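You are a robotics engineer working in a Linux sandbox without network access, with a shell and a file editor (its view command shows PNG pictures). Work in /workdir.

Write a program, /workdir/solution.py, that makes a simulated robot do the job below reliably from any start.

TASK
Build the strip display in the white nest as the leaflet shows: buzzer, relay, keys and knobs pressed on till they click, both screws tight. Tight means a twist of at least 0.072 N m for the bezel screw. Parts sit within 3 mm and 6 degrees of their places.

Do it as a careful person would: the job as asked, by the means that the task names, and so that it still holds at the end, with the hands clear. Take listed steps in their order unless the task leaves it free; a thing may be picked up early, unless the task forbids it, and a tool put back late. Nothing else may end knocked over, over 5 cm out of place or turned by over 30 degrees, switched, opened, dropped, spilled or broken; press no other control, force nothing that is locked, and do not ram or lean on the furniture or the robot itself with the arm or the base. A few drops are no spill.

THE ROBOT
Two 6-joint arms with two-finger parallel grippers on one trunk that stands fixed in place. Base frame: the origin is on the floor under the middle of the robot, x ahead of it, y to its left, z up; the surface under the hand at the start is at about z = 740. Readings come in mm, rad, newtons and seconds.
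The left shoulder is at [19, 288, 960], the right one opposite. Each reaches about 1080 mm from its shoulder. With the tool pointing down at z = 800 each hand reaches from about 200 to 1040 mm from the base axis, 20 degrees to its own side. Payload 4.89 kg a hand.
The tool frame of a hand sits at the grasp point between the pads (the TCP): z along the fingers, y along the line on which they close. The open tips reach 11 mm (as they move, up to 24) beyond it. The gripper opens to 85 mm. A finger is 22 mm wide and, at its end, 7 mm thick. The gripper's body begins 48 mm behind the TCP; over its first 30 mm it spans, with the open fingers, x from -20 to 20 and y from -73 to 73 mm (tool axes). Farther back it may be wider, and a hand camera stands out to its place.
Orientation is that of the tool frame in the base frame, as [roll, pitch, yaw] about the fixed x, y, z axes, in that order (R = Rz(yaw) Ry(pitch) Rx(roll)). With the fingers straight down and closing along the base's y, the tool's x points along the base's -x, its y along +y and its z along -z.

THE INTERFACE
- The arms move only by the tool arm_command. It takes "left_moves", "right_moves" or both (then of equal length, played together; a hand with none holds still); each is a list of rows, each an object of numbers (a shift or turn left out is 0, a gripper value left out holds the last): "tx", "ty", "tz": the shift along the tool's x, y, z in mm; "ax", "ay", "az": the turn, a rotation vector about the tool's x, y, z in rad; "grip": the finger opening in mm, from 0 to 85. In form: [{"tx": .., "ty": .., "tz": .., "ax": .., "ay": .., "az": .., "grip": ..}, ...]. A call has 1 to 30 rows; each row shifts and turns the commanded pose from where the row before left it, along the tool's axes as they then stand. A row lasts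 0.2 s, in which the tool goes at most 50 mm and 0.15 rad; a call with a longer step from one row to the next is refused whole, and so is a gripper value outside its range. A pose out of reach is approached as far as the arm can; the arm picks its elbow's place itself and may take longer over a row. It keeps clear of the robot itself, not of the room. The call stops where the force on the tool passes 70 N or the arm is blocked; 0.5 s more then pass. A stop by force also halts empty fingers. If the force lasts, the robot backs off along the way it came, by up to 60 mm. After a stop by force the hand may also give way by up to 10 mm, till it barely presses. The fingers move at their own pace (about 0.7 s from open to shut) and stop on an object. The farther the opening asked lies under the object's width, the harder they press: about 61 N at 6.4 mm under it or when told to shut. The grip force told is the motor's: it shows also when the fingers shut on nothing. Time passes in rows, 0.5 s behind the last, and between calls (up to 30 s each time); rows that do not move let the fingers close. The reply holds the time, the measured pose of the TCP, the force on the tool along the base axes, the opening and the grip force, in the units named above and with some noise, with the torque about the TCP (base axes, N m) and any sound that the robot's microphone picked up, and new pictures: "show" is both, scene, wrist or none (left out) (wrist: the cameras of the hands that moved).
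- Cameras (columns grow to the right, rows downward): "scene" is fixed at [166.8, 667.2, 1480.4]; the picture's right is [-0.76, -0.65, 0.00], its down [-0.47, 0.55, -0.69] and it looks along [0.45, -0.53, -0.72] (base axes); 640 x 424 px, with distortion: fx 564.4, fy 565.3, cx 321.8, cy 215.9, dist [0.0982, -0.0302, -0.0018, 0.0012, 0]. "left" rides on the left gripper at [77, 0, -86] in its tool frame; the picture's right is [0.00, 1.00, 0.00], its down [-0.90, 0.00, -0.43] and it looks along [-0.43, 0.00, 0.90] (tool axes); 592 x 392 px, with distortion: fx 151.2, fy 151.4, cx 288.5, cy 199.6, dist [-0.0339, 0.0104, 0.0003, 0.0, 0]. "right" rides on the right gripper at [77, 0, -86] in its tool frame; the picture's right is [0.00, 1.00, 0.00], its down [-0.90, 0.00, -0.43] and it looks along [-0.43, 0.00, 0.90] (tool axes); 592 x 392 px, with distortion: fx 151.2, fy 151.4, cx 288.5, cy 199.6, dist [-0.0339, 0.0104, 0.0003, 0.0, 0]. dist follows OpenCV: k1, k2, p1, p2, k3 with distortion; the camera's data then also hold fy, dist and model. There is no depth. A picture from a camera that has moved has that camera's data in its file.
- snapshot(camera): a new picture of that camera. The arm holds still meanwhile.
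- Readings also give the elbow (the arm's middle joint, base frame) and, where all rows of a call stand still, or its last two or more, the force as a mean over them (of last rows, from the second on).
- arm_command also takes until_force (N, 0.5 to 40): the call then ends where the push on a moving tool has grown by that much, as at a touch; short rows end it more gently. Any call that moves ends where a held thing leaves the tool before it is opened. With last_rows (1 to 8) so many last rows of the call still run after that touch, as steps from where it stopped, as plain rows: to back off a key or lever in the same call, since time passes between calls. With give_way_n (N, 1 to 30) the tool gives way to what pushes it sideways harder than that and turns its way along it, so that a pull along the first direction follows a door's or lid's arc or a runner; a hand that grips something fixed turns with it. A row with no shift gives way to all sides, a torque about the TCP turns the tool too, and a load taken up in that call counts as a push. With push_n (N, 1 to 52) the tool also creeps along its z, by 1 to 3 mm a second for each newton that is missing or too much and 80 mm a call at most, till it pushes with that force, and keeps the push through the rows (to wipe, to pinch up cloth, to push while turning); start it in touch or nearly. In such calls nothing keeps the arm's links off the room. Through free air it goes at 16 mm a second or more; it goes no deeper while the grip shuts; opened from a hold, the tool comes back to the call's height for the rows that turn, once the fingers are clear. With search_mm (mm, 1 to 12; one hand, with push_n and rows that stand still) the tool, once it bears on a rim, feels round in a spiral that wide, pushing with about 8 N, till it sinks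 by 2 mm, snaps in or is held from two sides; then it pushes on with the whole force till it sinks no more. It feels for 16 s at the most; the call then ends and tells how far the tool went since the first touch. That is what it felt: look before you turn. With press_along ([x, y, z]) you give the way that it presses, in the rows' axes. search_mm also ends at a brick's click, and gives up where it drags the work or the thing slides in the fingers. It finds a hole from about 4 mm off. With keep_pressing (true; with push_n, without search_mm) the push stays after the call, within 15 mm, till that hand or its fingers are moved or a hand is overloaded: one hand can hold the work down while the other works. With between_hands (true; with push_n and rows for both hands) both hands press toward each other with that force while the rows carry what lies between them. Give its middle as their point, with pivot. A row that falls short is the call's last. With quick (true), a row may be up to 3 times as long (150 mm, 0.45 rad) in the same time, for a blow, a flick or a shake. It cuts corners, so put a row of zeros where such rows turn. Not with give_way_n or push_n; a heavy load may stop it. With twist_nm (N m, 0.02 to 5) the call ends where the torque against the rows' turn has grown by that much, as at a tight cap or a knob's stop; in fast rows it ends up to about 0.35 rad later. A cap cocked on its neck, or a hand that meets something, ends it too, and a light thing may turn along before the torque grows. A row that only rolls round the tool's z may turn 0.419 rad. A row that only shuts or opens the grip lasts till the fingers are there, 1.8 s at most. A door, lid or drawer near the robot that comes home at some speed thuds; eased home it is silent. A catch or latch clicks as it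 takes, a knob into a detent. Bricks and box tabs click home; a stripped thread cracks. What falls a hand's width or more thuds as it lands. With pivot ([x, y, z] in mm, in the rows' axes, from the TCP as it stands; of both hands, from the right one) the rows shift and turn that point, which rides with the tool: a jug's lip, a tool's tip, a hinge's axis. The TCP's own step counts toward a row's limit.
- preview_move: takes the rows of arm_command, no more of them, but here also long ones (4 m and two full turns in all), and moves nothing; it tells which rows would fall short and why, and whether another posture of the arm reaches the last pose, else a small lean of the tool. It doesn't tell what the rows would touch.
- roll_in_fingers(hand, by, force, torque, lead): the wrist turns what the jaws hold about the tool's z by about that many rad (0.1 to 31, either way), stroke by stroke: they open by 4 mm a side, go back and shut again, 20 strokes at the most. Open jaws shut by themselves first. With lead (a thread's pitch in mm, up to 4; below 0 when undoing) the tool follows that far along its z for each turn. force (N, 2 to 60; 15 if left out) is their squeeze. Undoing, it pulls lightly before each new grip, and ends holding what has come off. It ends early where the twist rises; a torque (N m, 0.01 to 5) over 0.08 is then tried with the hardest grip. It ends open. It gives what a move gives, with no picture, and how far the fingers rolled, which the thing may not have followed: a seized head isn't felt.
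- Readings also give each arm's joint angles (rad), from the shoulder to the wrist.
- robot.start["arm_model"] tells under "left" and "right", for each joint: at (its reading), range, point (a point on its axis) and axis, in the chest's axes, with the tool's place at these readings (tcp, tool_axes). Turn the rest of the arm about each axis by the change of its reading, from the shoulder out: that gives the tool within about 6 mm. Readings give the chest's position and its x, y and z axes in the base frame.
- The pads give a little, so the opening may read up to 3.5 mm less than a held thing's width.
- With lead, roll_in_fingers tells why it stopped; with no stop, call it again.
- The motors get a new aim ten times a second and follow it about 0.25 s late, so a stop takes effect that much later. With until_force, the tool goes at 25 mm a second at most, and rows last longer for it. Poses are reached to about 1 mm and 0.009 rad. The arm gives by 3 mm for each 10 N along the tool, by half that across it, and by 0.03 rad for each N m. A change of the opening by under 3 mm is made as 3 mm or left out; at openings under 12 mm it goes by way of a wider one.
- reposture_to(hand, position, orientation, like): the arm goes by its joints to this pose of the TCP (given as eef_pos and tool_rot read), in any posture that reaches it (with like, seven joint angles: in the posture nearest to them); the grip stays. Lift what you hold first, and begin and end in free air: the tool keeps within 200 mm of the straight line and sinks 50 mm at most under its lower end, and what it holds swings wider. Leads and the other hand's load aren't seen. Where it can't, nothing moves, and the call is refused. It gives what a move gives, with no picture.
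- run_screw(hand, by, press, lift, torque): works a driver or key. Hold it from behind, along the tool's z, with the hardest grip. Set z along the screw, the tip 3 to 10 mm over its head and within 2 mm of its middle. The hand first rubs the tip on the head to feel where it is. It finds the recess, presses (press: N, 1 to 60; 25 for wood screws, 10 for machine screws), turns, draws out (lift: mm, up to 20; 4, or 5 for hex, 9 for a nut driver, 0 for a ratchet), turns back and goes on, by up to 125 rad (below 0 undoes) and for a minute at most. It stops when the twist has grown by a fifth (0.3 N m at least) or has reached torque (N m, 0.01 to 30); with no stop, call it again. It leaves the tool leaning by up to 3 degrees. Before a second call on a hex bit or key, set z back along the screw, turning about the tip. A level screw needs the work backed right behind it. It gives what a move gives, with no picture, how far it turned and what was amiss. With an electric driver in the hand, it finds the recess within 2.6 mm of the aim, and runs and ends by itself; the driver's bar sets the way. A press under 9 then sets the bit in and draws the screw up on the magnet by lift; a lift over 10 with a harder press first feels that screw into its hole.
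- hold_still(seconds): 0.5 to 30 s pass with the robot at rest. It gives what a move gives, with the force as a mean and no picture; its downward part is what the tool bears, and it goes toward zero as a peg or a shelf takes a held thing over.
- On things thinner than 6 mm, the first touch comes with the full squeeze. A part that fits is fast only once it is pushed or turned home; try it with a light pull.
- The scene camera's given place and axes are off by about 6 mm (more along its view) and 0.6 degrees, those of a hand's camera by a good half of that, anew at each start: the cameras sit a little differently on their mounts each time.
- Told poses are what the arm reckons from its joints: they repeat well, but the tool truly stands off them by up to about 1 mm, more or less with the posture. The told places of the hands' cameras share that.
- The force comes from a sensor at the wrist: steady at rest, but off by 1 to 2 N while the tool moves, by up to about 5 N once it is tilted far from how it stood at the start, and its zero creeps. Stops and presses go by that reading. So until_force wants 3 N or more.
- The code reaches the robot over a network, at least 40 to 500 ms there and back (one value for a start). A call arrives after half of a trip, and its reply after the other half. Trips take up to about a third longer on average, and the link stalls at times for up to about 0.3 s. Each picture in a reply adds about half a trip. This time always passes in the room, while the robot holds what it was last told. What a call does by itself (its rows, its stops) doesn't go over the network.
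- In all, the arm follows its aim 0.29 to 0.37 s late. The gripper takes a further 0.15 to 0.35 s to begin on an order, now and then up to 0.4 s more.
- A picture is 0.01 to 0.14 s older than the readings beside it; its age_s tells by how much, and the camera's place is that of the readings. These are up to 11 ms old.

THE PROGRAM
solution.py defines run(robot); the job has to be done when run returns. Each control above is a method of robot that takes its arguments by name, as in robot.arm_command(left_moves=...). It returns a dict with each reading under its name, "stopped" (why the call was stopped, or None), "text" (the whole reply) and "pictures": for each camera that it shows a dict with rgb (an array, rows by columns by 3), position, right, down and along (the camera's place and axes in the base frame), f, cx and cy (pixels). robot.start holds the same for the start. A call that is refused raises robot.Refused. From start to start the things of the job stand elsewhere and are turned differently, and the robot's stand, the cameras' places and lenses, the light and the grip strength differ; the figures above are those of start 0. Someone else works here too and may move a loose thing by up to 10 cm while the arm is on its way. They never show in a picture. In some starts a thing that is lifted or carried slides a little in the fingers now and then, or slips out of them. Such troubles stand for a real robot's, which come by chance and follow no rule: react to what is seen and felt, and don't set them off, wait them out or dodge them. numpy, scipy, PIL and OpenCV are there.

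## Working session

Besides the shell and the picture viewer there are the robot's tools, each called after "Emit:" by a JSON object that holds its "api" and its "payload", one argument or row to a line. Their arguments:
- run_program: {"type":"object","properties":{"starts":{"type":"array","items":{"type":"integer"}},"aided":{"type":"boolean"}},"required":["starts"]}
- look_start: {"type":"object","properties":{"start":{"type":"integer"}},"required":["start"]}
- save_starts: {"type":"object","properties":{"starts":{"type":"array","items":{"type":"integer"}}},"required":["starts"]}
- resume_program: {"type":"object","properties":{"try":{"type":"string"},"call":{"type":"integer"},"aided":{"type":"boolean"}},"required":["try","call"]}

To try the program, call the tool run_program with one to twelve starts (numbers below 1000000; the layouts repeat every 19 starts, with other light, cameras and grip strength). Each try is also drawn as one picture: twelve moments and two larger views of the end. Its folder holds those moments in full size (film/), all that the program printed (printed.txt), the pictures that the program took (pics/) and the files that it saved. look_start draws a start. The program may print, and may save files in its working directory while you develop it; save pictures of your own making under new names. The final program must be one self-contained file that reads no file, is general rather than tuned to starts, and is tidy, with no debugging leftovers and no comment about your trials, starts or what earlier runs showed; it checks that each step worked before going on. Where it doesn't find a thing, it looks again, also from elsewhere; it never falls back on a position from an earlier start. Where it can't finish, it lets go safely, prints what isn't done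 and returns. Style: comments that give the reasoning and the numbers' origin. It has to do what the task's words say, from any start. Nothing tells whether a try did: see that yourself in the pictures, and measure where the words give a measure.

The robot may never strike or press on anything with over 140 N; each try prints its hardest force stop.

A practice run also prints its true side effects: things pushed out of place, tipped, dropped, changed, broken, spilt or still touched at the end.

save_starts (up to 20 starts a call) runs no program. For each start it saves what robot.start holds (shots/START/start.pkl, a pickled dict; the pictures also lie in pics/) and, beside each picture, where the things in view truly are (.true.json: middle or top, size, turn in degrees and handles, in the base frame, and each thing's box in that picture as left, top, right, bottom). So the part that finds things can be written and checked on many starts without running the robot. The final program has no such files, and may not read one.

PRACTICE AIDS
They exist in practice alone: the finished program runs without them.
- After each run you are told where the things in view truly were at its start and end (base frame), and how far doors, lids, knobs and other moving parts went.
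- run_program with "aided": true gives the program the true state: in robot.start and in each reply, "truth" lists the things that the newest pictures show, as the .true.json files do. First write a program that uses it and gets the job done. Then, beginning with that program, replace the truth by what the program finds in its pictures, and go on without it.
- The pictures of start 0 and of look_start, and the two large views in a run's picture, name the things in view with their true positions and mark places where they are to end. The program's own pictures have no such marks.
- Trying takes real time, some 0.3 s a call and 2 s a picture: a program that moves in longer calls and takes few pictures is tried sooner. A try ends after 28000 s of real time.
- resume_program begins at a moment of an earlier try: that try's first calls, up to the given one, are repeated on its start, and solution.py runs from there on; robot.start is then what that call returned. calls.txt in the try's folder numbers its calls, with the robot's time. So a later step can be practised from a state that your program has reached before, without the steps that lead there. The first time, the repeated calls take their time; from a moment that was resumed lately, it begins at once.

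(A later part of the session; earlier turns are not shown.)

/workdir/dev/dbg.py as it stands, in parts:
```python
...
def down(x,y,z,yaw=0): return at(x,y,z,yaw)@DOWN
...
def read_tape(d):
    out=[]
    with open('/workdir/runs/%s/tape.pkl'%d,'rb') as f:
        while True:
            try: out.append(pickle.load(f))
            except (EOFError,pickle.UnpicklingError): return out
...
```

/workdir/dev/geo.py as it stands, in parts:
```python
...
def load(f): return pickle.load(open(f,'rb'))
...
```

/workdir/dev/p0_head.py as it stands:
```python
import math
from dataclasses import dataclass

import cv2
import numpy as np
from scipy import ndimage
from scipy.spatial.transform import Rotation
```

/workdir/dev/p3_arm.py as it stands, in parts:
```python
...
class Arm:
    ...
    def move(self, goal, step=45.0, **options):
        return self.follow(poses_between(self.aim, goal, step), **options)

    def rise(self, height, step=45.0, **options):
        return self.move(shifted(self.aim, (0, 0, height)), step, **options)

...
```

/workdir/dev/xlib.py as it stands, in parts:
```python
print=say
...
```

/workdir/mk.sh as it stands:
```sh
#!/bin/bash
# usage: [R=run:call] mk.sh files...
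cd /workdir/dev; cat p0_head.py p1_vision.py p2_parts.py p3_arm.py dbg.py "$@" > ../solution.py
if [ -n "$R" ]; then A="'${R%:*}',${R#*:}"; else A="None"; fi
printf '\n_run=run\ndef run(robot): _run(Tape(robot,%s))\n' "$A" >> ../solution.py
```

```bash
cd /workdir && cat dev/p2_parts.py dev/p3_arm.py dev/dbg.py
```

```text
# ----------------------------------------------------------------------------------------------
# The parts. Sizes are measured on the parts themselves. Each has its origin under its middle, z up and
# x along the strip, away from the orange tab.
# ----------------------------------------------------------------------------------------------

TABLE = 740.0
NEST_TOP = 12.0
PINS = [(-70.0, -15.0), (-70.0, 15.0), (32.0, -15.0), (32.0, 15.0)]
SWITCHES = {"white key": (67.0, 0.0), "red key": (50.0, 12.0), "blue key": (50.0, -12.0)}
BUZZER_PEG, RELAY_PEG, SCREEN_X = -52.0, -27.5, -19.0
SHAFT_X, SCREW_X = 92.0, 112.0


def nest_shape():
    s = Shape().box(0, 0, 0, NEST_TOP, 299, 95).rect(-128.5, 0, NEST_TOP, 12, 22)
    for j in (-1, 1):
        for i in (-1, 1):
            s.box(i * 86.7, j * 32.7, NEST_TOP, 17, 62.6, 13.3, "")
        s.box(-129, j * 18.2, NEST_TOP, 17, 13, 13.8, "")
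    return s.box(129, 0, NEST_TOP, 17, 13, 50, "")


def housing_shape():
    s = Shape(2.0).rect(0, 0, 13.6, 239.6, 48.2, sign=1).box(-127.5, 0, 0, 8.3, 11, 18)
    s.box(0, 0, 0, 2, 241, 50, "")
    for i in (-1, 1):
        s.box(0, i * 24.1, 0, 13.5, 241.6, 2, "").box(i * 119.8, 0, 0, 13.5, 2, 50.2, "")
        s.cylinder(i * SCREW_X, 0, 2, 30.8, 5.35).circle(i * SCREW_X, 0, 30.8, 2.1)
    for x, y in PINS:
        s.cylinder(x, y, 2, 28, 2, "")
    return s


def board_shape():
    s = Shape(2.0).box(0, 0, 0, 2, 208, 42.7).box(2.9, 0, 2, 12.1, 22.2, 16.2)
    s.cylinder(BUZZER_PEG, 0, 2, 7.5, 2.3).box(RELAY_PEG, 0, 2, 6, 10.3, 6.1)
    for x, y in SWITCHES.values():
        s.box(x, y, 2, 5.4, 8.6, 8.6)
    for i in (-1, 1):
        s.box(i * SHAFT_X, 0, 2, 8.1, 12.2, 12.2).cylinder(i * SHAFT_X, 0, 8.1, 34, 2.8, "")
    for x, y in PINS:
        s.circle(x, y, 2, 2.35)
    return s


def screen_shape():
    s = Shape(2.0).box(0, 0, 0, 7.5, 114, 43).rect(0, 0, 8, 92, 37.6)
    for x, y in PINS:
        s.circle(x - SCREEN_X, y, 7.5, 2.5)
    return s


def bezel_shape():
    s = Shape(2.0).box(0, 0, 0, 25, 248.3, 57.8).rect(SCREEN_X, 0, 25, 88, 33.7)
    for x, y in SWITCHES.values():
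        s.circle(x, y, 25, 6.5)
    for i in (-1, 1):
        s.circle(i * SHAFT_X, 0, 25, 4.2).circle(i * SCREW_X, 0, 25, 2.66)
    return s


def round_shape(radius, height, edges="top foot side"):
    return Shape(1.0).cylinder(0, 0, 0, height, radius, edges)


SHAPES = {
    "nest": nest_shape(), "housing": housing_shape(), "board": board_shape(), "screen": screen_shape(),
    "bezel": bezel_shape(),
    "buzzer": round_shape(7, 10), "spacer": round_shape(6, 11).circle(0, 0, 11, 2.5),
    "knob": round_shape(11, 15, "top"), "key": round_shape(5.5, 24),
    "relay": Shape(1.0).box(0, 0, 0, 10, 17, 13, "top foot side"),
}


def tip_length(gap):
    """How far the finger tips reach beyond the TCP at that opening; they swing on an arc."""
    return float(np.interp(gap, (0, 12, 20, 40, 60, 85), (23.6, 24, 23.7, 22, 18.2, 10.5)))


def hand_shape(gap):
    """What the hand hides from its own camera, in the tool's axes."""
    tip, s = tip_length(gap), Shape()
    for j in (-1, 1):
        s.box(0, j * (gap / 2 + 3.5), tip - 45, tip, 18, 7, "").box(0, j * (gap / 2 + 9), tip - 50, tip - 7, 15, 12, "")
        s.box(0, j * (gap / 2 + 24), -75, tip - 36, 38, 46, "")
    return s.box(0, 0, -100, -48, 75, 150, "")


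# ----------------------------------------------------------------------------------------------
# An arm: its joints, its moves, its camera
# ----------------------------------------------------------------------------------------------

# Fingers straight down, closing along the base's y, the camera on the robot's side.
DOWN = frame(turn=(0, math.pi, 0))

# The hand camera in the tool's axes as the robot's description gives it; calibration refines it.
TOLD_MOUNT = np.array([[0, -0.9024, -0.431, 76.8], [1, 0, 0, 0], [0, -0.431, 0.9024, -86.3], [0, 0, 0, 1]])


class Chain:
    """The arm's joints from robot.start["arm_model"], in the base frame."""

    def __init__(self, model, start):
        chest = np.eye(4)
        chest[:3, :3], chest[:3, 3] = np.array(start["chest axes"]).T, start["chest position"]
        self.used = [i for i, axis in enumerate(model["axis"]) if np.linalg.norm(axis) > 0.5]
        self.zero = np.array(model["at"])[self.used]
        self.range = np.array(model["range"])[self.used]
        self.points = apply(chest, np.array(model["point"])[self.used])
        self.axes = unit(np.array(model["axis"])[self.used] @ chest[:3, :3].T)
        tool = np.eye(4)
        tool[:3, :3], tool[:3, 3] = np.array(model["tool_axes"]).T, model["tcp"]
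        self.tool = chest @ tool

    def forward(self, joints):
        """The tool's pose, and a point on each joint's axis with that axis."""
        T, points, axes = np.eye(4), [], []
        for point, axis, angle in zip(self.points, self.axes, joints - self.zero):
            points.append(apply(T, point))
            axes.append(T[:3, :3] @ axis)
            turn = frame(turn=axis * angle)
            turn[:3, 3] = point - turn[:3, :3] @ point
            T = T @ turn
        return T @ self.tool, np.array(points), np.array(axes)

    def solve(self, goal, joints):
        """The joints for a pose, in the posture of the given ones; None where there are none."""
        joints = joints.copy()
        for _ in range(40):
            T, points, axes = self.forward(joints)
            miss = np.r_[goal[:3, 3] - T[:3, 3], 300 * rotvec(goal @ inv(T))]
            if np.linalg.norm(miss) < 0.5:
                return joints
            J = np.c_[np.cross(axes, T[:3, 3] - points), 300 * axes].T
            step = np.linalg.solve(J.T @ J + 100 * np.eye(len(joints)), J.T @ miss)
            joints += step * min(1, 0.4 / np.abs(step).max())
        return None

    def easy(self, joints):
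        """Clear of the joints' stops, of the stretched arm and of the straight wrist."""
        return bool(np.all(joints > self.range[:, 0] + 0.12) and np.all(joints < self.range[:, 1] - 0.12)
                    and joints[2] > 0.3 and abs(math.sin(joints[4])) > 0.3)


def row_between(a, b):
    step = inv(a) @ b
    return dict(zip(("tx", "ty", "tz", "ax", "ay", "az"), map(float, np.r_[step[:3, 3], rotvec(step)])))


def poses_between(a, b, step=45.0, turn=0.14, extra_roll=0.0):
    """Poses on the straight way from a to b. The tool leans over by the shortest way and rolls about its
    own z; extra_roll (a full turn) sends the roll round the other way."""
    z = (inv(a) @ b)[:3, 2]
    lean = unit(np.cross((0, 0, 1), z)) * math.acos(np.clip(z[2], -1, 1))
    roll = rotvec(inv(a @ frame(turn=lean)) @ b)[2] + extra_roll
    shift = b[:3, 3] - a[:3, 3]
    n = max(1, math.ceil(max(np.linalg.norm(shift) / step, math.hypot(np.linalg.norm(lean), roll) / turn)))
    return [shifted(a @ frame(turn=lean * k / n) @ at(yaw=roll * k / n), shift * k / n) for k in range(1, n + 1)]


class Arm:
    def __init__(self, robot, side):
        self.robot, self.side = robot, side
        self.chain = Chain(robot.start["arm_model"][side], robot.start)
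        self.mount = TOLD_MOUNT.copy()
        self.take(robot.start)
        self.aim = self.pose.copy()     # the commanded pose, from which the next row starts

    def take(self, reply):
        """Keeps what a reply reads for this arm."""
        self.reply = reply
        self.pose = np.eye(4)
        self.pose[:3, :3] = Rotation.from_euler("xyz", reply[self.side + "_tool_rot"]).as_matrix()
        self.pose[:3, 3] = reply[self.side + "_eef_pos"]
        self.joints = np.array(reply[self.side + "_joint angles"])[self.chain.used]
        self.gap = reply[self.side + "_finger_gap"]
        self.force = np.array(reply[self.side + "_wrist_force"])
        self.view = None
        picture = reply.get("pictures", {}).get(self.side)
        if picture is not None:
            # The picture tells its axes with a digit more than the tool's angles have.
            self.view = View(picture, gap=self.gap)
            self.pose[:3, :3] = Rotation.from_matrix((self.view.pose @ inv(TOLD_MOUNT))[:3, :3]).as_matrix()
            self.view.tool, self.view.pose = self.pose.copy(), self.pose @ self.mount
        return reply

    def follow(self, poses, grip=None, look=False, **options):
        """Sends the tool through these poses, a row each."""
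        poses = list(poses) + ([poses[-1]] if look else [])     # a picture is up to 0.14 s old: rest a row
        while poses:
            now, poses = poses[:30], poses[30:]
            rows = [row_between(a, b) for a, b in zip([self.aim] + now, now)]
            if grip is not None:
                rows[0]["grip"], grip = float(grip), None
            show = {"show": "wrist"} if look and not poses else {}
            far = np.linalg.norm(now[-1][:3, 3] - self.aim[:3, 3]) > 15
            self.take(self.robot.arm_command(**{self.side + "_moves": rows}, **options, **show))
            self.aim = now[-1].copy()
            if self.reply["stopped"] or "push_n" in options:
                self.resume()
                break
            if far and not options:
                # The arm stands within a step of its aim, on either side: lean the book-keeping toward it.
                self.aim[:3, 3] += 0.25 * (self.pose[:3, 3] - self.aim[:3, 3])
                self.aim[:3, :3] = (frame(turn=0.25 * rotvec(self.pose @ inv(self.aim))) @ self.aim)[:3, :3]
        return self.reply

    def resume(self):
        """After the robot has chosen its own end pose, the next row starts from there."""
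        if np.linalg.norm(rotvec(self.pose @ inv(self.aim))) > 0.012:
            self.aim = self.pose.copy()
        self.aim[:3, 3] = self.pose[:3, 3]

    def move(self, goal, step=45.0, **options):
        return self.follow(poses_between(self.aim, goal, step), **options)

    def rise(self, height, step=45.0, **options):
        return self.move(shifted(self.aim, (0, 0, height)), step, **options)

    def rest(self, rows=1, **options):
        return self.follow([self.aim] * rows, **options)

    def look(self):
        self.rest(look=True)
        return self.view

    def open_to(self, gap, **options):
        return self.rest(grip=gap, **options)

import pickle
def keep(view,name):
    pickle.dump(dict(rgb=view.rgb.astype(np.uint8),focal=view.focal,centre=view.centre,dist=view.dist,pose=view.pose,tool=view.tool,gap=view.gap),open(name+'.view','wb'))
np.set_printoptions(precision=2,suppress=True,linewidth=170)
def down(x,y,z,yaw=0): return at(x,y,z,yaw)@DOWN
def extra(r):
    L=r['text'].split('\n'); return ' | '.join(l for l in L if not l.startswith(('clock','left_','right_','chest','left joints','right joints','hardest','stops so')))[:260]
def pack(r):
    r=dict(r); r['pictures']={k:{**p,'rgb':cv2.imencode('.png',np.ascontiguousarray(p['rgb']),[cv2.IMWRITE_PNG_COMPRESSION,1])[1]} for k,p in (r.get('pictures') or {}).items()}; return r
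def unpack(r):
    r=dict(r); r['pictures']={k:{**p,'rgb':cv2.imdecode(p['rgb'],-1)} for k,p in r['pictures'].items()}; return r
def read_tape(d):
    out=[]
    with open('/workdir/runs/%s/tape.pkl'%d,'rb') as f:
        while True:
            try: out.append(pickle.load(f))
            except (EOFError,pickle.UnpicklingError): return out
class TapeEnd(BaseException): pass
class Tape:
    def __init__(s,robot,src=None,upto=0,write=True):
        s.robot,s.n,s.upto=robot,0,upto; s.Refused=robot.Refused if robot else type('Refused',(Exception,),{})
        s.old=read_tape(src) if src else None
        s.file=open('tape.pkl','wb') if write else None
        s.start=unpack(s.old[0][2]) if src else robot.start; s.put(('start',{},pack(s.start)))
        global TAPE; TAPE=s
    def put(s,x):
        if s.file: pickle.dump(x,s.file); s.file.flush()
    def __getattr__(s,name):
        def call(**k):
            s.n+=1
            if s.old and s.n<=s.upto:
                if s.n>=len(s.old): raise TapeEnd()
                e=s.old[s.n]; s.put(e)
                if e[0]!=name or set(e[1])!=set(k): print('TAPE MISMATCH',s.n,name,list(k),e[0],list(e[1]))
                if isinstance(e[2],str): raise s.Refused(e[2])
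                return unpack(e[2])
            if s.robot is None: raise TapeEnd()
            try: r=getattr(s.robot,name)(**k)
            except s.Refused as e: s.put((name,k,str(e))); raise
            s.put((name,k,pack(r))); return r
        return call
import builtins
def say(*a):
    if TAPE.robot is None or TAPE.n>TAPE.upto: builtins.print('#%d'%TAPE.n,*a)
```

```bash
cd /workdir && cat dev/xlib.py dev/x4.py dev/x6.py
```

```text
print=say
PI=math.pi
def covers(a,v): return [(hand_shape(v.gap),inv(a.mount))]
def calibrate(a,N0):
    V=[]
    for u,v,yaw,z in ((-80,0,0,65),(80,0,0,65),(40,0,-1.57,65),(0,30,0,130),(-40,0,1.57,65)):
        T=N0@at(u,v,z,yaw+math.pi/2)@DOWN@at(-60)
        a.move(T,look=True,grip=85); V.append(a.view)
    a.move(N0@at(0,0,60,math.pi/2)@DOWN,grip=0); a.move(N0@at(0,0,41,math.pi/2)@DOWN); a.rise(-12,.7,until_force=3)
    N0=N0.copy(); N0[2,3]=a.pose[2,3]-tip_length(0)-NEST_TOP; a.rise(40)
    def scene(x):
        M=TOLD_MOUNT@frame(x[:3],x[3:6]); N=N0@at(x[6],x[7],0,x[8])
        return [(v,SHAPES['nest'],inv(v.tool@M)@N,[(hand_shape(v.gap),inv(M))]) for v in V]
    f=fit(scene,[4,4,4,.01,.01,.01,10,10,.05],(10,7,4,2.5,1.5,1.5)); x=f.values
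    a.mount=TOLD_MOUNT@frame(x[:3],x[3:6]); a.nest=N0@at(x[6],x[7],0,x[8]); a.z=a.nest[2,3]; print('mount',a.mount[:3,3],a.nest[:3,3],f.share)
def refine(a,shape,T,sig=(3,3,.3,.05),cov=(),reaches=(5,3,2,1.5,1.5),post=np.eye(4)):
    v=a.view; C=inv(v.pose)
    f=fit(lambda x:[(v,shape,C@T@at(*x)@post,covers(a,v)+[(s,C@P) for s,P in cov])],sig,reaches)
    print('  refine',f.values*[1,1,1,1000],round(f.share,2),f.count); assert f.share>.55; return T@at(*f.values)
def inhand(a,shape,H):
    v=a.view; C=inv(a.mount)
    f=fit(lambda x:[(v,shape,C@H@frame(x[:3],x[3:]),covers(a,v))],[1,1,1,.02,.02,.02],(3,2,1.5,1.5))
    print('  inhand',f.values*[1,1,1,1e3,1e3,1e3],round(f.share,2),f.count); return H@frame(f.values[:3],f.values[3:])
def feasible(a,P):
    q=a.joints
    for T in P:
        q=a.chain.solve(T,q)
        if q is None or not a.chain.easy(q): return False
    return True
def travel(a,G,z=835,**k):
    for ex in (0,2*PI,-2*PI):
        P=[];c=a.aim
        for w,e in ((shifted(c,(0,0,max(0,z-c[2,3]))),0),(shifted(G,(0,0,max(0,z-G[2,3]))),ex),(G,0)):
            P+=poses_between(c,w,extra_roll=e); c=w
        if feasible(a,P):
            r=a.follow(P,**k); assert not r['stopped'],r['stopped']; return r
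    raise Exception('no way %s'%G)
def over(a,name,T,yaw,grip,back=60,z=56):
    travel(a,at(*T[:2,3],a.z+z,yaw)@DOWN@at(-back),look=True,grip=grip); keep(a.view,name+'_over')
def grasp(a,name,T,g,width,under=6.4,grip_at=(0,0,0)):
    travel(a,shifted(g,(0,0,15)),z=790); a.move(g,3,until_force=6)
    r=a.open_to(max(0,width-under),look=True); keep(a.view,name+'_grip'); H=inv(a.pose)@T
    print(name,'gap',a.gap,r[a.side+'_gripper_force'],a.force,H[:3,3]); H[1,3]-=apply(H,grip_at)[1]
    a.rise(30,10); return H
def pick(a,name,T,grip_at,yaw,width,low,under=6.4,kind=None):
    over(a,name,T,yaw(T),width+12); T=refine(a,SHAPES[kind or name],T); T[2,3]=a.z
    if kind or name=='buzzer': T=at(*T[:3,3],yaw(T))
    return grasp(a,name,T,at(*apply(T,grip_at)[:2],a.z+low+tip_length(width),yaw(T))@DOWN,width,under,grip_at)
def where(a,H): return (inv(a.nest)@a.pose@H)[:3,3]
def down_to(a,G,H,hover,depth=6,f=5):
    a.move(shifted(G@inv(H),(0,0,hover)),10); print('  err',(a.pose@H)[:2,3]-G[:2,3],1000*rotvec(a.pose@H@inv(G)))
    r=a.rise(-hover-depth,1,until_force=f); print('  touch',where(a,H),a.force,extra(r)[:20],r.get('heard'))
def press(a,H,n,rows=5,**k):
    r=a.rest(rows,push_n=n,**k); print('  press',n,where(a,H),a.force,extra(r)); return 'snap' in r['text'] or 'click' in r['text']
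def check(a,name,x=0,yaw=math.pi/2,z=85):
    travel(a,a.nest@at(x,0,z,yaw)@DOWN@at(-60),look=True,grip=85); keep(a.view,name+'_in')
def park(a): travel(a,down(480,450 if a.side=='left' else -450,1050,0),z=900 if a.side=='left' else 1050)
def tilt_pose(P,yaw,t,low,z):
    "hand leaning by t (camera up if t>0) with its lowest pad corner at P's xy"
    G=at(0,0,0,yaw)@frame(turn=(0,t,0))@DOWN
    return shifted(G,np.r_[P[:2],z+low]-apply(G,(-10.7*np.sign(t),0,24.2)))
def lying(a,name,x,y,yaw):
    T=at(x,y,a.z+5.5,math.radians(yaw)); post=frame(turn=(0,PI/2,0))@at(0,0,-12)
    over(a,name,T,2.2 if y<-200 else 0,30,77,40); v=a.view
    g=np.arange(-25,25,.5); P=np.stack(np.broadcast_arrays(g[None]+x,g[:,None]+y,a.z+5.5),-1); c=np.log(v.sample(v.project(P))+8)
    d=c-np.median(c,(0,1)); m=np.linalg.norm(d-d.mean(2,keepdims=True),axis=2)>.16; lab,n=ndimage.label(m); m=lab==np.argmax(np.bincount(lab[m]))
    p=P[m][:,:2]; w,e=np.linalg.eigh(np.cov(p.T)); print(name,p.mean(0),np.sqrt(12*w),math.degrees(heading(e[:,1])))
    T=refine(a,SHAPES['key'],at(*p.mean(0),a.z+5.5,heading(e[:,1])),post=post)
    yaw=wrap(heading(T[:3,0]),PI); T=at(*T[:2,3],a.z+5.5,yaw); dark=[]
    for i,back in enumerate((5,)):
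        travel(a,at(*T[:2,3],a.z+40,yaw)@DOWN@at(-back),z=780,look=True,grip=85); keep(a.view,name+'_end%d'%i); v=a.view
        sgn=(-1,1)[i]; dark.append(v.sample(v.project(apply(T,[(sgn*12,0,0),(sgn*12,3.8,0),(sgn*12,-3.8,0)]))).max(1))
    print(dark); r=[d[0]/d[1:].mean() for d in dark]
    if r[0]>.75: T=T@at(yaw=PI)
    return T,post     # x points to the closed end
def truth(a,name,x,y):
    L=[t['centre'][:2] for t in a.reply.get('truth',[]) or [] if t['name']==name]
    return (x,y)
def pick2(a,name,T,width):
    yaw=heading(T[:3,0]); over(a,name,T,yaw,width+12,back=0); T=refine(a,SHAPES[name],T); T[2,3]=a.z
    return grasp(a,name,T,at(*T[:2,3],a.z+2+24,heading(T[:3,0]))@DOWN,width)
def run(robot):
    L,R=Arm(robot,'left'),Arm(robot,'right')
    L.move(down(480,450,1050)); R.move(down(600,-100,1000)); calibrate(R,at(635,0,740,-PI/2)); park(R)
    a=L; a.move(down(600,0,900)); calibrate(a,at(635,0,740,-PI/2)); N=a.nest; z=a.z
    along=lambda T: heading(T[:3,0])
    H=pick(a,'housing',at(689,318,z,math.radians(-103)),(0,0,0),along,50,5,4)
    travel(a,N@at(0,0,40)@inv(H),look=True); H=inhand(a,SHAPES['housing'],H)
    down_to(a,N@at(0,0,12),H,12,f=8); a.open_to(62); a.rise(50)
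    check(a,'housing'); A=refine(a,SHAPES['housing'],N@at(0,0,12))
    H=pick(a,'board',at(594,350,z,math.radians(91)),(2.9,0,0),along,16,3.5)
    travel(a,A@at(0,0,40)@inv(H),look=True); H=inhand(a,SHAPES['board'],H)
    down_to(a,A@at(0,0,9),H,25,3); a.open_to(28); a.rise(50)
    check(a,'board'); B=inv(N)@refine(a,SHAPES['board'],A@at(0,0,9)); A=inv(N)@A; print(A[:3,3],B[:3,3]); B[2,3]=21; A[2,3]=12
    def seat(a,H,name):
        if name!='buzzer': return press(a,H,35,search_mm=3)
        for n in (10,15,20,25,30,40):
            if press(a,H,n): break
    H=pick(a,'buzzer',at(*truth(a,'round buzzer',718,88),z),(0,0,0),lambda T:-1.57,14,2)
    travel(a,N@B@at(-52,0,22)@inv(H)); down_to(a,N@B@at(-52,0,2),H,10,3); seat(a,H,'buzzer')
    a.open_to(26); a.rise(50)
    H=pick2(a,'relay',at(767,-131,z,math.radians(-20)),13)
    travel(a,N@B@at(-27.5,0,22)@inv(H),look=True); keep(a.view,'relay_hover'); down_to(a,N@B@at(-27.5,0,2),H,10,3); press(a,H,35,search_mm=3)
    a.open_to(26); a.rise(50); check(a,'relay'); park(a); a=R; N=a.nest; travel(a,down(600,-150,900),z=1050)
    for name,x,y,yaw,pyaw,off in (('red key',622,-288,157,0,0),('blue key',422,34,164,0,0),('white key',550,-356,-55,0,-4)):
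        T,post=lying(a,name,*truth(a,name+' cap',x,y),yaw)
        a.open_to(22); H=grasp(a,name,T,at(*T[:2,3],a.z+1.2+24,wrap(heading(T[:3,0]),PI))@DOWN,11)
        T=at(520,-200,a.z+5.5,PI/2)
        travel(a,shifted(T@inv(H),(0,0,8)),z=800); a.rise(-9,1,until_force=5); T=a.pose@H; a.open_to(22); a.rise(30)
        g=at(0,0,0,heading(T[:3,0]))@frame(turn=(0,math.radians(55),0))@DOWN
        g=shifted(g,np.r_[apply(T,(5,0,0))[:2],a.z+1]-apply(g,(-10.7,0,24.2)))
        H=grasp(a,name+'_t',T@post,g,11,grip_at=(0,0,17))
        K=at(520,-200,a.z,heading(T[:3,0])); travel(a,shifted(K@inv(H),(0,0,8)),z=800,look=True); keep(a.view,name+'_stand')
        a.rise(-10,.7,until_force=6); K=a.pose@H; print('  stood',K[:3,3]-(0,0,a.z),a.force); a.open_to(24); a.move(a.aim@at(0,0,-35),10)
        K=at(*K[:2,3],a.z); over(a,name+'_up',K,0,22); K=refine(a,SHAPES['key'],K); K=at(*K[:2,3],a.z)
        H=grasp(a,name+'_v',K,at(*K[:2,3],a.z+13+24)@DOWN@at(off),11)
        G=N@B@at(*SWITCHES[name],5.4,0 if off else PI/2); travel(a,shifted(G@inv(H),(0,0,20)),look=True); keep(a.view,name+'_hover'); down_to(a,G,H,12,3); seat(a,H,name)
        a.open_to(17); a.rise(40); check(a,name,50)
    for (x,y),pin in zip(((455,-40),(429,-160),(520,-121),(447,200)),PINS):
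        H=pick(a,'spacer%d'%x,at(*truth(a,'orange spacer',x,y),z),(0,0,0),lambda T:0,12,4,kind='spacer')
        G=N@A@at(*pin,11,PI/2); travel(a,shifted(G@inv(H),(0,0,30)),look=True); keep(a.view,'spacer%d_hover'%x); down_to(a,G,H,22,3); press(a,H,8,search_mm=3)
        a.open_to(18); a.rise(40)
    check(a,'spacers')
    H=pick(a,'screen',at(*truth(a,'screen module',599,-215),z,math.radians(29)),(0,0,0),along,43,2)
    G=N@A@at(SCREEN_X,0,22); travel(a,shifted(G@inv(H),(0,0,20)),look=True); keep(a.view,'screen_hover'); H=inhand(a,SHAPES['screen'],H); down_to(a,G,H,12,3); press(a,H,6)
    a.open_to(52); a.rise(40); check(a,'screen'); park(a); a=L; N=a.nest; travel(a,down(500,300,900),z=1050)
    H=pick(a,'bezel',at(505,305,z,-PI/2),(0,0,0),along,58,10)
    G=N@A@at(0,0,13.6); travel(a,shifted(G@inv(H),(0,0,42)),z=860,look=True); keep(a.view,'bezel_hover'); H=inhand(a,SHAPES['bezel'],H); down_to(a,G,H,36,3,f=8); press(a,H,10)
    a.open_to(70); a.rise(50); check(a,'bezel',z=110)
LIE=frame(turn=(0,math.radians(81),0))@at(0,0,-18)   # origin: head's middle, x from tip to head
def screw(a,x,y,yaw=0):
    travel(a,at(x,y,a.z+30,yaw)@DOWN@at(-70),look=True,grip=85,z=820); v=a.view
    g=np.arange(-25,25,.33); P=np.stack(np.broadcast_arrays(g[None]+x,g[:,None]+y,a.z+3.8),-1); c=v.sample(v.project(P))
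    b=c[...,2]-c[...,0]; w=np.clip((1-b/np.median(b)-.35)/.4,0,1); ok=P[...,0]>401
    best=None; p=P[...,:2][ok]; ww=w[ok]; c0=(p*ww[:,None]).sum(0)/ww.sum(); near=np.linalg.norm(p-c0,axis=1)<20; p,ww=p[near],ww[near]
    def cost(q):
        d=p-q[:2]; u=d@[math.cos(q[2]),math.sin(q[2])]; s=abs(d@[-math.sin(q[2]),math.cos(q[2])])
        m=np.clip(.5-np.minimum(np.maximum(abs(u)-2.2,s-4.4),np.maximum(abs(u+9)-9,s-2))/1.2,0,1); return ((m-ww)**2).sum()
    from scipy.optimize import minimize
    S=[np.r_[c0+5*np.array([math.cos(t),math.sin(t)]),t] for t in np.arange(0,2*PI,.2)]; q=min(S,key=cost)
    r=minimize(cost,q,method='Nelder-Mead',options=dict(initial_simplex=q+np.vstack([np.zeros(3),np.diag([1,1,.1])]))); print('screw',r.x,r.fun,(ww**2).sum())
    return at(r.x[0],r.x[1],a.z+4.7,r.x[2])
def run(robot):
    L,R=Arm(robot,'left'),Arm(robot,'right')
    L.move(down(480,450,1050)); R.move(down(600,-100,1050)); calibrate(R,at(635,0,740,-PI/2)); park(R)
    a=L; a.move(down(600,0,900)); calibrate(a,at(635,0,740,-PI/2)); N=a.nest; z=a.z
    along=lambda T: heading(T[:3,0])
    H=pick(a,'housing',at(689,318,z,math.radians(-103)),(0,0,0),along,50,5,4)
    travel(a,N@at(0,0,40)@inv(H),look=True); H=inhand(a,SHAPES['housing'],H)
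    down_to(a,N@at(0,0,12),H,12,f=8); a.open_to(62); a.rise(50)
    check(a,'housing'); A=inv(N)@refine(a,SHAPES['housing'],N@at(0,0,12)); A[2,3]=12
    H=pick(a,'bezel',at(505,305,z,-PI/2),(0,0,0),along,58,10)
    G=N@A@at(0,0,8.5); travel(a,shifted(G@inv(H),(0,0,42)),z=860,look=True); H=inhand(a,SHAPES['bezel'],H); down_to(a,G,H,26,3,f=8)
    a.open_to(70); a.rise(50); check(a,'bezel',z=110); Z=inv(N)@refine(a,SHAPES['bezel'],G); print(Z[:3,3])
    for (x,y),sx in (((536,59),-112),((403,-34),112)):
        T=screw(a,x,y,1.57); a.open_to(20)
        H=grasp(a,'screw',T,at(*T[:2,3],a.z+1.2+24,wrap(heading(T[:3,0]),PI))@DOWN,9)
        T=at(480,230,a.z+4.7,-PI/2)
        travel(a,shifted(T@inv(H),(0,0,8)),z=800); a.rise(-9,1,until_force=5); T=a.pose@H; print('laid',T[:3,3]); a.open_to(20); a.rise(30)
        T=screw(a,*apply(T,(-8,0,0))[:2],-1.57); a.open_to(20)
        g=at(0,0,0,heading(T[:3,0]))@frame(turn=(0,math.radians(55),0))@DOWN
        g=shifted(g,np.r_[apply(T,(-1,0,0))[:2],a.z+.9]-apply(g,(-10.7,0,24.2)))
        H=grasp(a,'screw_t',T@LIE,g,9,grip_at=(0,0,18))
        G=N@A@at(sx,0,33,PI/2 if sx<0 else PI/2); print((G@inv(H))[:3,2])
        travel(a,shifted(G@inv(H),(0,0,12)),z=850,look=True); down_to(a,G,H,4,6,f=5); a.look(); press(a,H,8,search_mm=3,press_along=list(map(float,H[:3,:3]@[0,0,-1]))); a.look()
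        a.open_to(20,look=True); a.move(a.aim@at(0,0,-30),10)
        travel(a,N@at(sx,0,45+35,PI/2)@DOWN@at(-30),look=True,grip=85)
    park(a)
```

```bash
cd /workdir && cat dev/x7.py dev/off.py tv.py tc.py; ls shots/0 shots/0/pics; python3 -c "
import json
d=json.load(open('shots/0/pics/000_scene.true.json'))
print(json.dumps(d)[:3000])"
```

```text
LIE=frame(turn=(0,math.radians(81),0))@at(0,0,-18)   # origin: head's middle, x from tip to head
def screw(a,x,y,yaw=0):
    travel(a,at(x,y,a.z+40,yaw)@DOWN@at(-70),look=True,grip=85,z=820); v=a.view
    g=np.arange(-25,25,.33); P=np.stack(np.broadcast_arrays(g[None]+x,g[:,None]+y,a.z+3.8),-1); c=v.sample(v.project(P))
    b=c[...,2]-c[...,0]; w=np.clip((1-b/np.median(b)-.35)/.4,0,1); ok=P[...,0]>401
    best=None; p=P[...,:2][ok]; ww=w[ok]; c0=(p*ww[:,None]).sum(0)/ww.sum(); near=np.linalg.norm(p-c0,axis=1)<20; p,ww=p[near],ww[near]
    def cost(q):
        d=p-q[:2]; u=d@[math.cos(q[2]),math.sin(q[2])]; s=abs(d@[-math.sin(q[2]),math.cos(q[2])])
        m=np.clip(.5-np.minimum(np.maximum(abs(u)-2.2,s-4.4),np.maximum(abs(u+9)-9,s-2))/1.2,0,1); return ((m-ww)**2).sum()
    from scipy.optimize import minimize
    S=[np.r_[c0+5*np.array([math.cos(t),math.sin(t)]),t] for t in np.arange(0,2*PI,.2)]; q=min(S,key=cost)
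    r=minimize(cost,q,method='Nelder-Mead',options=dict(initial_simplex=q+np.vstack([np.zeros(3),np.diag([1,1,.1])]))); print('screw',r.x,r.fun,(ww**2).sum())
    return at(r.x[0],r.x[1],a.z+4.7,r.x[2])
def run(robot):
    L,R=Arm(robot,'left'),Arm(robot,'right')
    L.move(down(480,450,1050)); R.move(down(600,-100,1050)); calibrate(R,at(635,0,740,-PI/2)); park(R)
    a=L; a.move(down(600,0,900)); calibrate(a,at(635,0,740,-PI/2)); N=a.nest; z=a.z
    along=lambda T: heading(T[:3,0])
    H=pick(a,'housing',at(689,318,z,math.radians(-103)),(0,0,0),along,50,5,4)
    travel(a,N@at(0,0,40)@inv(H),look=True); H=inhand(a,SHAPES['housing'],H)
    down_to(a,N@at(0,0,12),H,12,f=8); a.open_to(62); a.rise(50)
    check(a,'housing'); A=inv(N)@refine(a,SHAPES['housing'],N@at(0,0,12)); A[2,3]=12
    H=pick(a,'bezel',at(505,305,z,-PI/2),(0,0,0),along,58,10)
    G=N@A@at(0,0,8.5); travel(a,shifted(G@inv(H),(0,0,42)),z=860,look=True); H=inhand(a,SHAPES['bezel'],H); down_to(a,G,H,26,3,f=8)
    a.open_to(70); a.rise(50); check(a,'bezel',z=110); Z=inv(N)@refine(a,SHAPES['bezel'],G); print(Z[:3,3])
    for (x,y),sx in (((536,59),-112),((403,-34),112)):
        T=screw(a,x,y,1.57); a.open_to(20)
        H=grasp(a,'screw',T,at(*T[:2,3],a.z+1.2+24,wrap(heading(T[:3,0]),PI))@DOWN,9)
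        T=at(480,230,a.z+4.7,-PI/2)
        travel(a,shifted(T@inv(H),(0,0,8)),z=800); a.rise(-9,1,until_force=5); T=a.pose@H; print('laid',T[:3,3]); a.open_to(20); a.rise(30)
        T=screw(a,*apply(T,(-8,0,0))[:2],-1.57); a.open_to(20)
        g=at(0,0,0,heading(T[:3,0]))@frame(turn=(0,math.radians(55),0))@DOWN
        g=shifted(g,np.r_[apply(T,(-1,0,0))[:2],a.z+.9]-apply(g,(-10.7,0,24.2)))
        H=grasp(a,'screw_t',T@LIE,g,9,grip_at=(0,0,18))
        G=N@A@at(sx,0,33,PI/2 if sx<0 else PI/2); print((G@inv(H))[:3,2])
        travel(a,shifted(G@inv(H),(0,0,12)),z=850,look=True); down_to(a,G,H,4,6,f=5)
        a.open_to(20,look=True); a.move(a.aim@at(0,0,-30),10)
        travel(a,N@at(sx,0,45+35,PI/2)@DOWN@at(-30),look=True,grip=85)
    park(a)
    a=R; N=a.nest; z=a.z; travel(a,down(790,-340,1030),look=True,z=1050,grip=70)
    E=refine(a,Shape(2).box(0,0,113,227,39.5,39.5),at(722,-307,z,math.radians(-85)),sig=(3,3,3,.05)); print(E[:3,3])
    g=at(*E[:2,3],z+195,heading(E[:3,0]))@DOWN; travel(a,shifted(g,(0,0,65)),z=1030,look=True); a.move(g,5,until_force=8); a.open_to(0,look=True); print('gap',a.gap,a.force); g0=a.pose.copy()
    a.rise(70,10,look=True); print(a.force)
    T=N@A@at(-70,20,33+175+10)@DOWN; travel(a,T,z=1020,look=True); r=a.rise(-25,1,until_force=5); ln=a.pose[2,3]-z-45; print('length',ln,a.force); a.rise(25)
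    for sx in (-112,112):
        travel(a,N@A@at(sx,0,42+ln+6)@DOWN,z=z+75+ln,look=True); print((inv(N)@a.pose)[:3,3])
        r=a.take(robot.run_screw(hand='right',by=60,press=10,lift=4,torque=.09 if sx>0 else .2)); a.aim=a.pose.copy(); print(extra(r),(inv(N)@a.pose)[:3,3]-(0,0,ln),a.force,[k for k in r if not k.startswith(('left','right'))]); a.look(); a.rise(25,look=True)
    travel(a,shifted(g0,(0,0,55)),z=1020,look=True); r=a.rise(-57,2,until_force=8); print('back',a.pose[:3,3]-g0[:3,3],a.force); a.open_to(70); a.rise(80)
    travel(a,N@at(0,0,260,PI/2)@DOWN,z=1030); check(a,'screws',z=110)
    for (x,y),sx in (((472,107),-92),((520,-26),92)):
        H=pick(a,'knob%d'%x,at(x,y,z),(0,0,0),lambda T:-1.57,23,3,kind='knob')
        G=N@A@at(sx,0,34); travel(a,shifted(G@inv(H),(0,0,20)),look=True); down_to(a,G,H,12,2); press(a,H,40,search_mm=3); a.open_to(35); a.rise(40)
    check(a,'end',z=110)
"offline helpers"
import pickle,glob,sys,os
exec(open('/workdir/dev/p0_head.py').read()); exec(open('/workdir/dev/p1_vision.py').read())
np.set_printoptions(precision=2,suppress=True,linewidth=170)
a_=math.asin(0.431)
MOUNT0=np.eye(4); MOUNT0[:3,:3]=np.array([[0,1,0],[-math.cos(a_),0,-math.sin(a_)],[-math.sin(a_),0,math.cos(a_)]]).T; MOUNT0[:3,3]=[76.8,0,-86.3]
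def loadview(f):
    p=pickle.load(open(f,'rb')); v=View(p); T=v.pose@inv(MOUNT0); T[:3,3]=p['tcp'][0]; v.tool=T; v.gap=p['gap']; v.pose=T@MOUNT0; v.name=os.path.basename(f)[:-4]; return v
def cover(gap):
    s=Shape()
    for k in (-1,1):
        s.box(0,k*(gap/2+5),-18,25,24,11,''); s.box(0,k*(gap/2+14),-60,-16,40,36,'')
    s.box(0,0,-100,-45,75,150,'')
    return s
def overlay(view,items,s=4,roi=None):
    im=view.rgb[...,::-1].astype(np.uint8); pts=[]
    for shape,pose,covers in items:
        _,points,uv,n,sg=seen_edges(view,shape,pose,covers); pts.append(uv)
    uv=np.vstack(pts)
    if roi is None: roi=[max(0,int(uv[:,0].min())-8),max(0,int(uv[:,1].min())-8),int(uv[:,0].max())+8,int(uv[:,1].max())+8]
    im=cv2.resize(im[roi[1]:roi[3],roi[0]:roi[2]],None,fx=s,fy=s,interpolation=cv2.INTER_CUBIC)
    for p in (uv-roi[:2]+.5)*s-.5: cv2.circle(im,(int(round(p[0]*16)),int(round(p[1]*16))),12,(255,0,255),-1,cv2.LINE_AA,4)
    return im
def stack(L,W=1900):
    rows=[];cur=[]
    for im in L:
        if cur and sum(c.shape[1] for c in cur)+im.shape[1]>W: rows.append(cur); cur=[]
        cur.append(im)
    rows.append(cur); out=[]
    w=max(sum(c.shape[1] for c in r) for r in rows)
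    for r in rows:
        h=max(c.shape[0] for c in r); x=np.hstack([cv2.copyMakeBorder(c,0,h-c.shape[0],0,0,0) for c in r]); out.append(cv2.copyMakeBorder(x,0,0,0,w-x.shape[1],0))
    return np.vstack(out)
def ortho(view,T,w,h,s):
    a=(np.arange(int(w*s))+.5)/s-w/2; b=h/2-(np.arange(int(h*s))+.5)/s
    P=np.stack(np.broadcast_arrays(a[None],b[:,None],0.),-1)
    return np.clip(view.sample(view.project(apply(T,P)),cv2.INTER_CUBIC),0,255)[...,::-1].astype(np.uint8)
def bundle(build,P,free,scene,sig,reaches=(5,3,2,1.5,1.5,1.5)):
    """build(P)->dict of shapes; scene(x)-> list of (view,key,pose,covers). fits x and P[free]"""
    P=dict(P); x=np.zeros(len(sig)); sig=np.r_[sig,[3.0]*len(free)]; P0=np.array([P[k] for k in free],float)
    for reach in reaches:
        S=build(P); marks=[];st=[]
        for view,key,pose,covers in scene(x):
            idx,points,uv,n,sg=seen_edges(view,S[key],pose,covers); off,s=find_edges(view,uv,n,sg,reach)
            marks.append((idx,inv(pose)[:3,3],n,uv+off[:,None]*n,len(S[key].edges(inv(pose)[:3,3])[0]))); st.append(s)
        st=np.concatenate(st)
        def mis(x,S):
            out=[]
            for (view,key,pose,_),(idx,eye,n,goal,N) in zip(scene(x),marks):
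                pts=S[key].edges(eye)[0]; assert len(pts)==N
                out.append(((view.pixels(apply(pose,pts[idx]))-goal)*n).sum(1))
            return np.concatenate(out)
        r=mis(x,S); J=[(mis(x+1e-4*np.eye(len(x))[i],S)-r)/1e-4 for i in range(len(x))]
        for k in free:
            try: J.append((mis(x,build({**P,k:P[k]+1e-4}))-r)/1e-4)
            except AssertionError: J.append((mis(x,build({**P,k:P[k]-1e-4}))-r)/-1e-4)
        J=np.array(J).T; trust=np.clip((st-2)/6,0,1)/.16; step=np.zeros(J.shape[1]); cur=np.r_[x,np.array([P[k] for k in free])-P0]
        for sc in (reach,reach/2,reach/3,reach/4,reach/4):
            w=trust/(1+((r+J@step)/sc)**2); info=J.T@(J*w[:,None])+np.diag(sig**-2.); step=-np.linalg.solve(info,J.T@(w*r)+cur/sig**2)
        x=x+step[:len(x)]
        for k,d in zip(free,step[len(x):]): P[k]+=d
        rr=r+J@step
    sd=np.sqrt(np.diag(np.linalg.inv(info)))
    print('n',len(rr),'share',np.mean((abs(rr)<1)&(st>3)).round(3),'mad',np.median(abs(rr[st>3])).round(3))
    print(' '.join(f'{k}={P[k]:.2f}({s:.2f})' for k,s in zip(free,sd[len(x):])))
    return x,P,sd
def getview(f):
    d=pickle.load(open(f,'rb')); v=View.__new__(View); v.__dict__.update(d); v.rgb=v.rgb.astype(np.float32); v.name=os.path.basename(f)[:-5]; return v
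exec(open('/workdir/dev/p2_parts.py').read()); exec(open('/workdir/dev/p3_arm.py').read()); exec(open('/workdir/dev/dbg.py').read())
def tapeview(e,side=None,mount=None):
    r=unpack(e[2]); side=side or next(k for k in r['pictures'] if k!='scene'); v=View(r['pictures'][side],gap=r[side+'_finger_gap'])
    T=v.pose@inv(TOLD_MOUNT); T[:3,3]=r[side+'_eef_pos']; v.tool=T; v.pose=T@(TOLD_MOUNT if mount is None else mount); v.side=side; return v
"tv.py RUN [zoom x0 y0 x1 y1 --] calls..: pictures of those calls -> tmp/o.png"
exec(open('/workdir/dev/off.py').read())
a=sys.argv[1:]; run=os.path.basename(glob.glob('/workdir/runs/%s*'%a[0])[0]); a=a[1:]; z,roi=1.06,(0,0,592,392)
if '--' in a: z=float(a[0]); roi=tuple(map(int,a[1:a.index('--')])) or roi; a=a[a.index('--')+1:]
T=read_tape(run); L=[]
ns=[n for s in a for n in (range(int(s.split('-')[0]),int(s.split('-')[1])+1) if '-' in s else [int(s)])]
for n in ns:
    if n>=len(T) or isinstance(T[n][2],str): continue
    for k,p in unpack(T[n][2])['pictures'].items():
        im=cv2.resize(p['rgb'][roi[1]:roi[3],roi[0]:roi[2],::-1],None,fx=z,fy=z,interpolation=cv2.INTER_CUBIC); cv2.putText(im,'%d %s'%(n,k[0]),(5,20),0,.6,(0,255,255),2); L.append(im)
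cv2.imwrite('/workdir/tmp/o.png',stack(L))
"tc.py RUN a b: calls a..b"
exec(open('/workdir/dev/off.py').read())
run=os.path.basename(glob.glob('/workdir/runs/%s*'%sys.argv[1])[0]); T=read_tape(run)
for n in range(int(sys.argv[2]),min(len(T),int(sys.argv[3])+1)):
    name,k,r=T[n]
    if isinstance(r,str): print(n,name,'REFUSED',r); continue
    s=k.get('hand') or ('left' if 'left_moves' in k else 'right'); rows=k.get(s+'_moves',[]); g=[w['grip'] for w in rows if 'grip' in w]
    o={a:b for a,b in k.items() if not a.endswith('_moves') and a!='hand'}
    print(n,'%.0fs'%r.get('clock',0),s[0],'' if name=='arm_command' else name,len(rows),g or '',o or '',r.get(s+'_eef_pos'),'gap',r.get(s+'_finger_gap'),r.get(s+'_gripper_force'),'F',r.get(s+'_wrist_force'),' | '.join(l for l in r['text'].split('\n') if not l.startswith(('clock','left_','right_','chest','hardest','stops so','picture','left joints','right joints')))[:int(sys.argv[4]) if len(sys.argv)>4 else 90])
shots/0:
pics
start.pkl

shots/0/pics:
000_left.json
000_left.png
000_left.true.json
000_right.json
000_right.png
000_right.true.json
000_scene.json
000_scene.png
000_scene.true.json
{"time_s": 0.0, "things": [{"name": "rear housing", "centre": [690.0, 324.0, 755.0], "size": [254.0, 51.0, 30.0], "yaw": -103.0, "tilt": 0, "foot_top_z": [740.0, 770.0], "box": [136, 220, 283, 311]}, {"name": "circuit board", "centre": [594.0, 350.0, 757.0], "size": [208.0, 43.0, 34.0], "yaw": 91.0, "tilt": 0, "foot_top_z": [740.0, 774.0], "box": [180, 258, 294, 362]}, {"name": "orange spacer", "centre": [455.0, -40.0, 745.0], "size": [12.0, 12.0, 11.0], "yaw": -80.0, "tilt": 0, "foot_top_z": [740.0, 751.0], "box": [444, 206, 452, 215]}, {"name": "orange spacer", "centre": [429.0, -160.0, 745.0], "size": [12.0, 12.0, 11.0], "yaw": 143.0, "tilt":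 0, "foot_top_z": [740.0, 751.0], "box": [489, 178, 498, 187]}, {"name": "orange spacer", "centre": [520.0, -121.0, 745.0], "size": [12.0, 12.0, 11.0], "yaw": 100.0, "tilt": 0, "foot_top_z": [740.0, 751.0], "box": [437, 169, 445, 177]}, {"name": "orange spacer", "centre": [447.0, 200.0, 745.0], "size": [12.0, 12.0, 11.0], "yaw": 54.0, "tilt": 0, "foot_top_z": [740.0, 751.0], "box": [369, 291, 377, 300]}, {"name": "screen module", "centre": [599.0, -215.0, 744.0], "size": [114.0, 43.0, 8.0], "yaw": -151.0, "tilt": 0, "foot_top_z": [740.0, 748.0], "box": [404, 123, 462, 145]}, {"name": "front bezel", "centre": [505.0, 305.0, 752.0], "size": [249.0, 58.0, 24.0], "yaw": -90.0, "tilt": 0, "foot_top_z": [740.0, 764.0], "box": [228, 254, 367, 390]}, {"name": "round buzzer", "centre": [718.0, 88.0, 745.0], "size": [14.0, 14.0, 10.0], "yaw": -45.0, "tilt": 0, "foot_top_z": [740.0, 750.0], "box": [290, 180, 298, 188]}, {"name": "yellow relay", "centre": [767.0, -131.0, 745.0], "size": [17.0, 13.0, 10.0], "yaw": -20.0, "tilt": 0, "foot_top_z": [740.0, 750.0], "box": [340, 117, 349, 126]}, {"name": "red key cap", "centre": [622.0, -288.0, 745.0], "size": [11.0, 11.0, 24.0], "yaw": 157.0, "tilt": 90, "foot_top_z": [740.0, 751.0], "box": [437, 108, 447, 118]}, {"name": "blue key cap", "centre": [422.0, 34.0, 745.0], "size": [11.0, 11.0, 24.0], "yaw": 164.0, "tilt": 90, "foot_top_z": [740.0, 751.0], "box": [435, 236, 449, 249]}, {"name": "white key cap", "centre": [550.0, -356.0, 745.0], "size": [11.0, 11.0, 24.0], "yaw": -55.0, "tilt": 90, "foot_top_z": [740.0, 751.0], "box": [484, 107, 491, 117]}, {"name": "bezel screw", "centre": [536.0, 59.0, 743.0], "size": [9.0, 9.0, 20.0], "yaw": 120.0, "tilt": 81, "foot_top_z": [736.0, 750.0], "box": [374, 217, 385, 224]}, {"name": "bezel screw",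 "centre": [403.0, -34.0, 743.0], "size": [9.0, 9.0, 20.0], "yaw": -131.0, "tilt": 76, "foot_top_z": [735.0, 751.0], "box": [465, 222, 476, 231]}, {"name": "silver knob", "centre": [472.0, 107.0, 747.0], "size": [23.0, 23.0, 15.0], "yaw": -19.0, "tilt": 0, "foot_top_z": [740.0, 755.0], "box": [386, 245, 401, 261]}]}
```

View /workdir/start0/pics/000_scene.png

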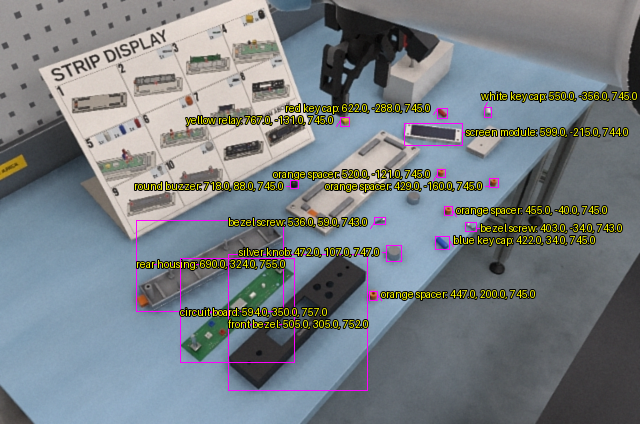

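```bash
cd /workdir && cat > dev/x9.py <<'E'
def run(robot):
    L,R=Arm(robot,'left'),Arm(robot,'right')
    for a,s in ((L,1),(R,-1)):
        a.rise(max(0,1045-a.aim[2,3])); a.move(down(430,s*420,1045))
    for a,s in ((L,1),(R,-1)):
        for x,y in ((700,400),(700,130),(430,130),(430,420)):
            a.move(down(x,s*y,1045),look=True)
            if a.reply['stopped']: print(a.reply['stopped'])
E
./mk.sh x9.py; python3 tc.py 019 0 999 300 | grep -n -i "run_screw" ; python3 - <<'E'
exec(open('/workdir/dev/off.py').read())
T=read_tape('019_start0')
for n,e in enumerate(T):
    if e[0]=='run_screw': print(n,e[2]['text']); print(T[n+1][2]['text']); break
E
```

```text
100:99 312s r run_screw 0  {'by': 60, 'press': 10, 'lift': 4, 'torque': 0.2} [634.3, 111.9, 970.6] gap 41.9 56.4 F [0.3, -0.1, -2.6] turned: 0.0 | stopped: it turns freely and follows no thread
104:103 347s r run_screw 0  {'by': 60, 'press': 10, 'lift': 4, 'torque': 0.09} [633.2, -112.5, 976.1] gap 41.9 56.5 F [-0.2, -0.1, -4.0] heard: click | turned: 0.0 | stopped: the twist has grown
99 clock: 312.4
left_eef_pos: [480.8, 450.6, 1048.2]
left_tool_rot: [-3.138, -0.003, -3.14]
left_wrist_force: [0.4, 0.2, -0.4]
left_moment: [-0.03, 0.05, 0.0]
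left_finger_gap: 85.2
left_gripper_force: 0.0
left_joint angles: [-0.398, -0.194, 0.0, 1.986, 1.789, 1.567, -0.396]
left_elbow: [-13.0, 382.0, 1376.8]
right_eef_pos: [634.3, 111.9, 970.6]
right_tool_rot: [3.14, 0.007, 1.574]
right_wrist_force: [0.3, -0.1, -2.6]
right_moment: [-0.02, 0.06, 0.01]
right_finger_gap: 41.9
right_gripper_force: 56.4
right_joint angles: [0.578, 0.735, 0.0, 0.995, 1.728, 1.578, 2.145]
right_elbow: [295.0, -259.0, 1275.0]
chest position: [0.0, -0.0, 960.1]
chest axes: [[1.0, 0.0, -0.0001], [0.0, 1.0, 0.0], [0.0001, 0.0, 1.0]]
turned: 0.0
stopped: it turns freely and follows no thread
clock: 313.8
left_eef_pos: [480.8, 450.6, 1048.2]
left_tool_rot: [-3.138, -0.003, -3.14]
left_wrist_force: [0.4, -0.1, -0.6]
left_mean force: [0.48, -0.02, -0.5]
left_moment: [0.01, 0.05, 0.01]
left_finger_gap: 85.2
left_gripper_force: 0.0
left_joint angles: [-0.398, -0.194, 0.0, 1.986, 1.789, 1.567, -0.396]
left_elbow: [-13.0, 382.0, 1376.8]
right_eef_pos: [634.3, 111.9, 970.4]
right_tool_rot: [3.14, 0.007, 1.574]
right_wrist_force: [0.1, -0.4, -2.5]
right_mean force: [0.2, -0.1, -2.7]
right_moment: [0.03, 0.04, 0.01]
right_finger_gap: 41.9
right_gripper_force: 56.5
right_joint angles: [0.578, 0.735, 0.0, 0.995, 1.728, 1.578, 2.145]
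right_elbow: [295.0, -259.0, 1275.0]
right joints allow a turn about the tool's z of: [0.873, -5.061]
chest position: [0.0, -0.0, 960.1]
chest axes: [[1.0, 0.0, -0.0001], [0.0, 1.0, 0.0], [0.0001, 0.0, 1.0]]
```

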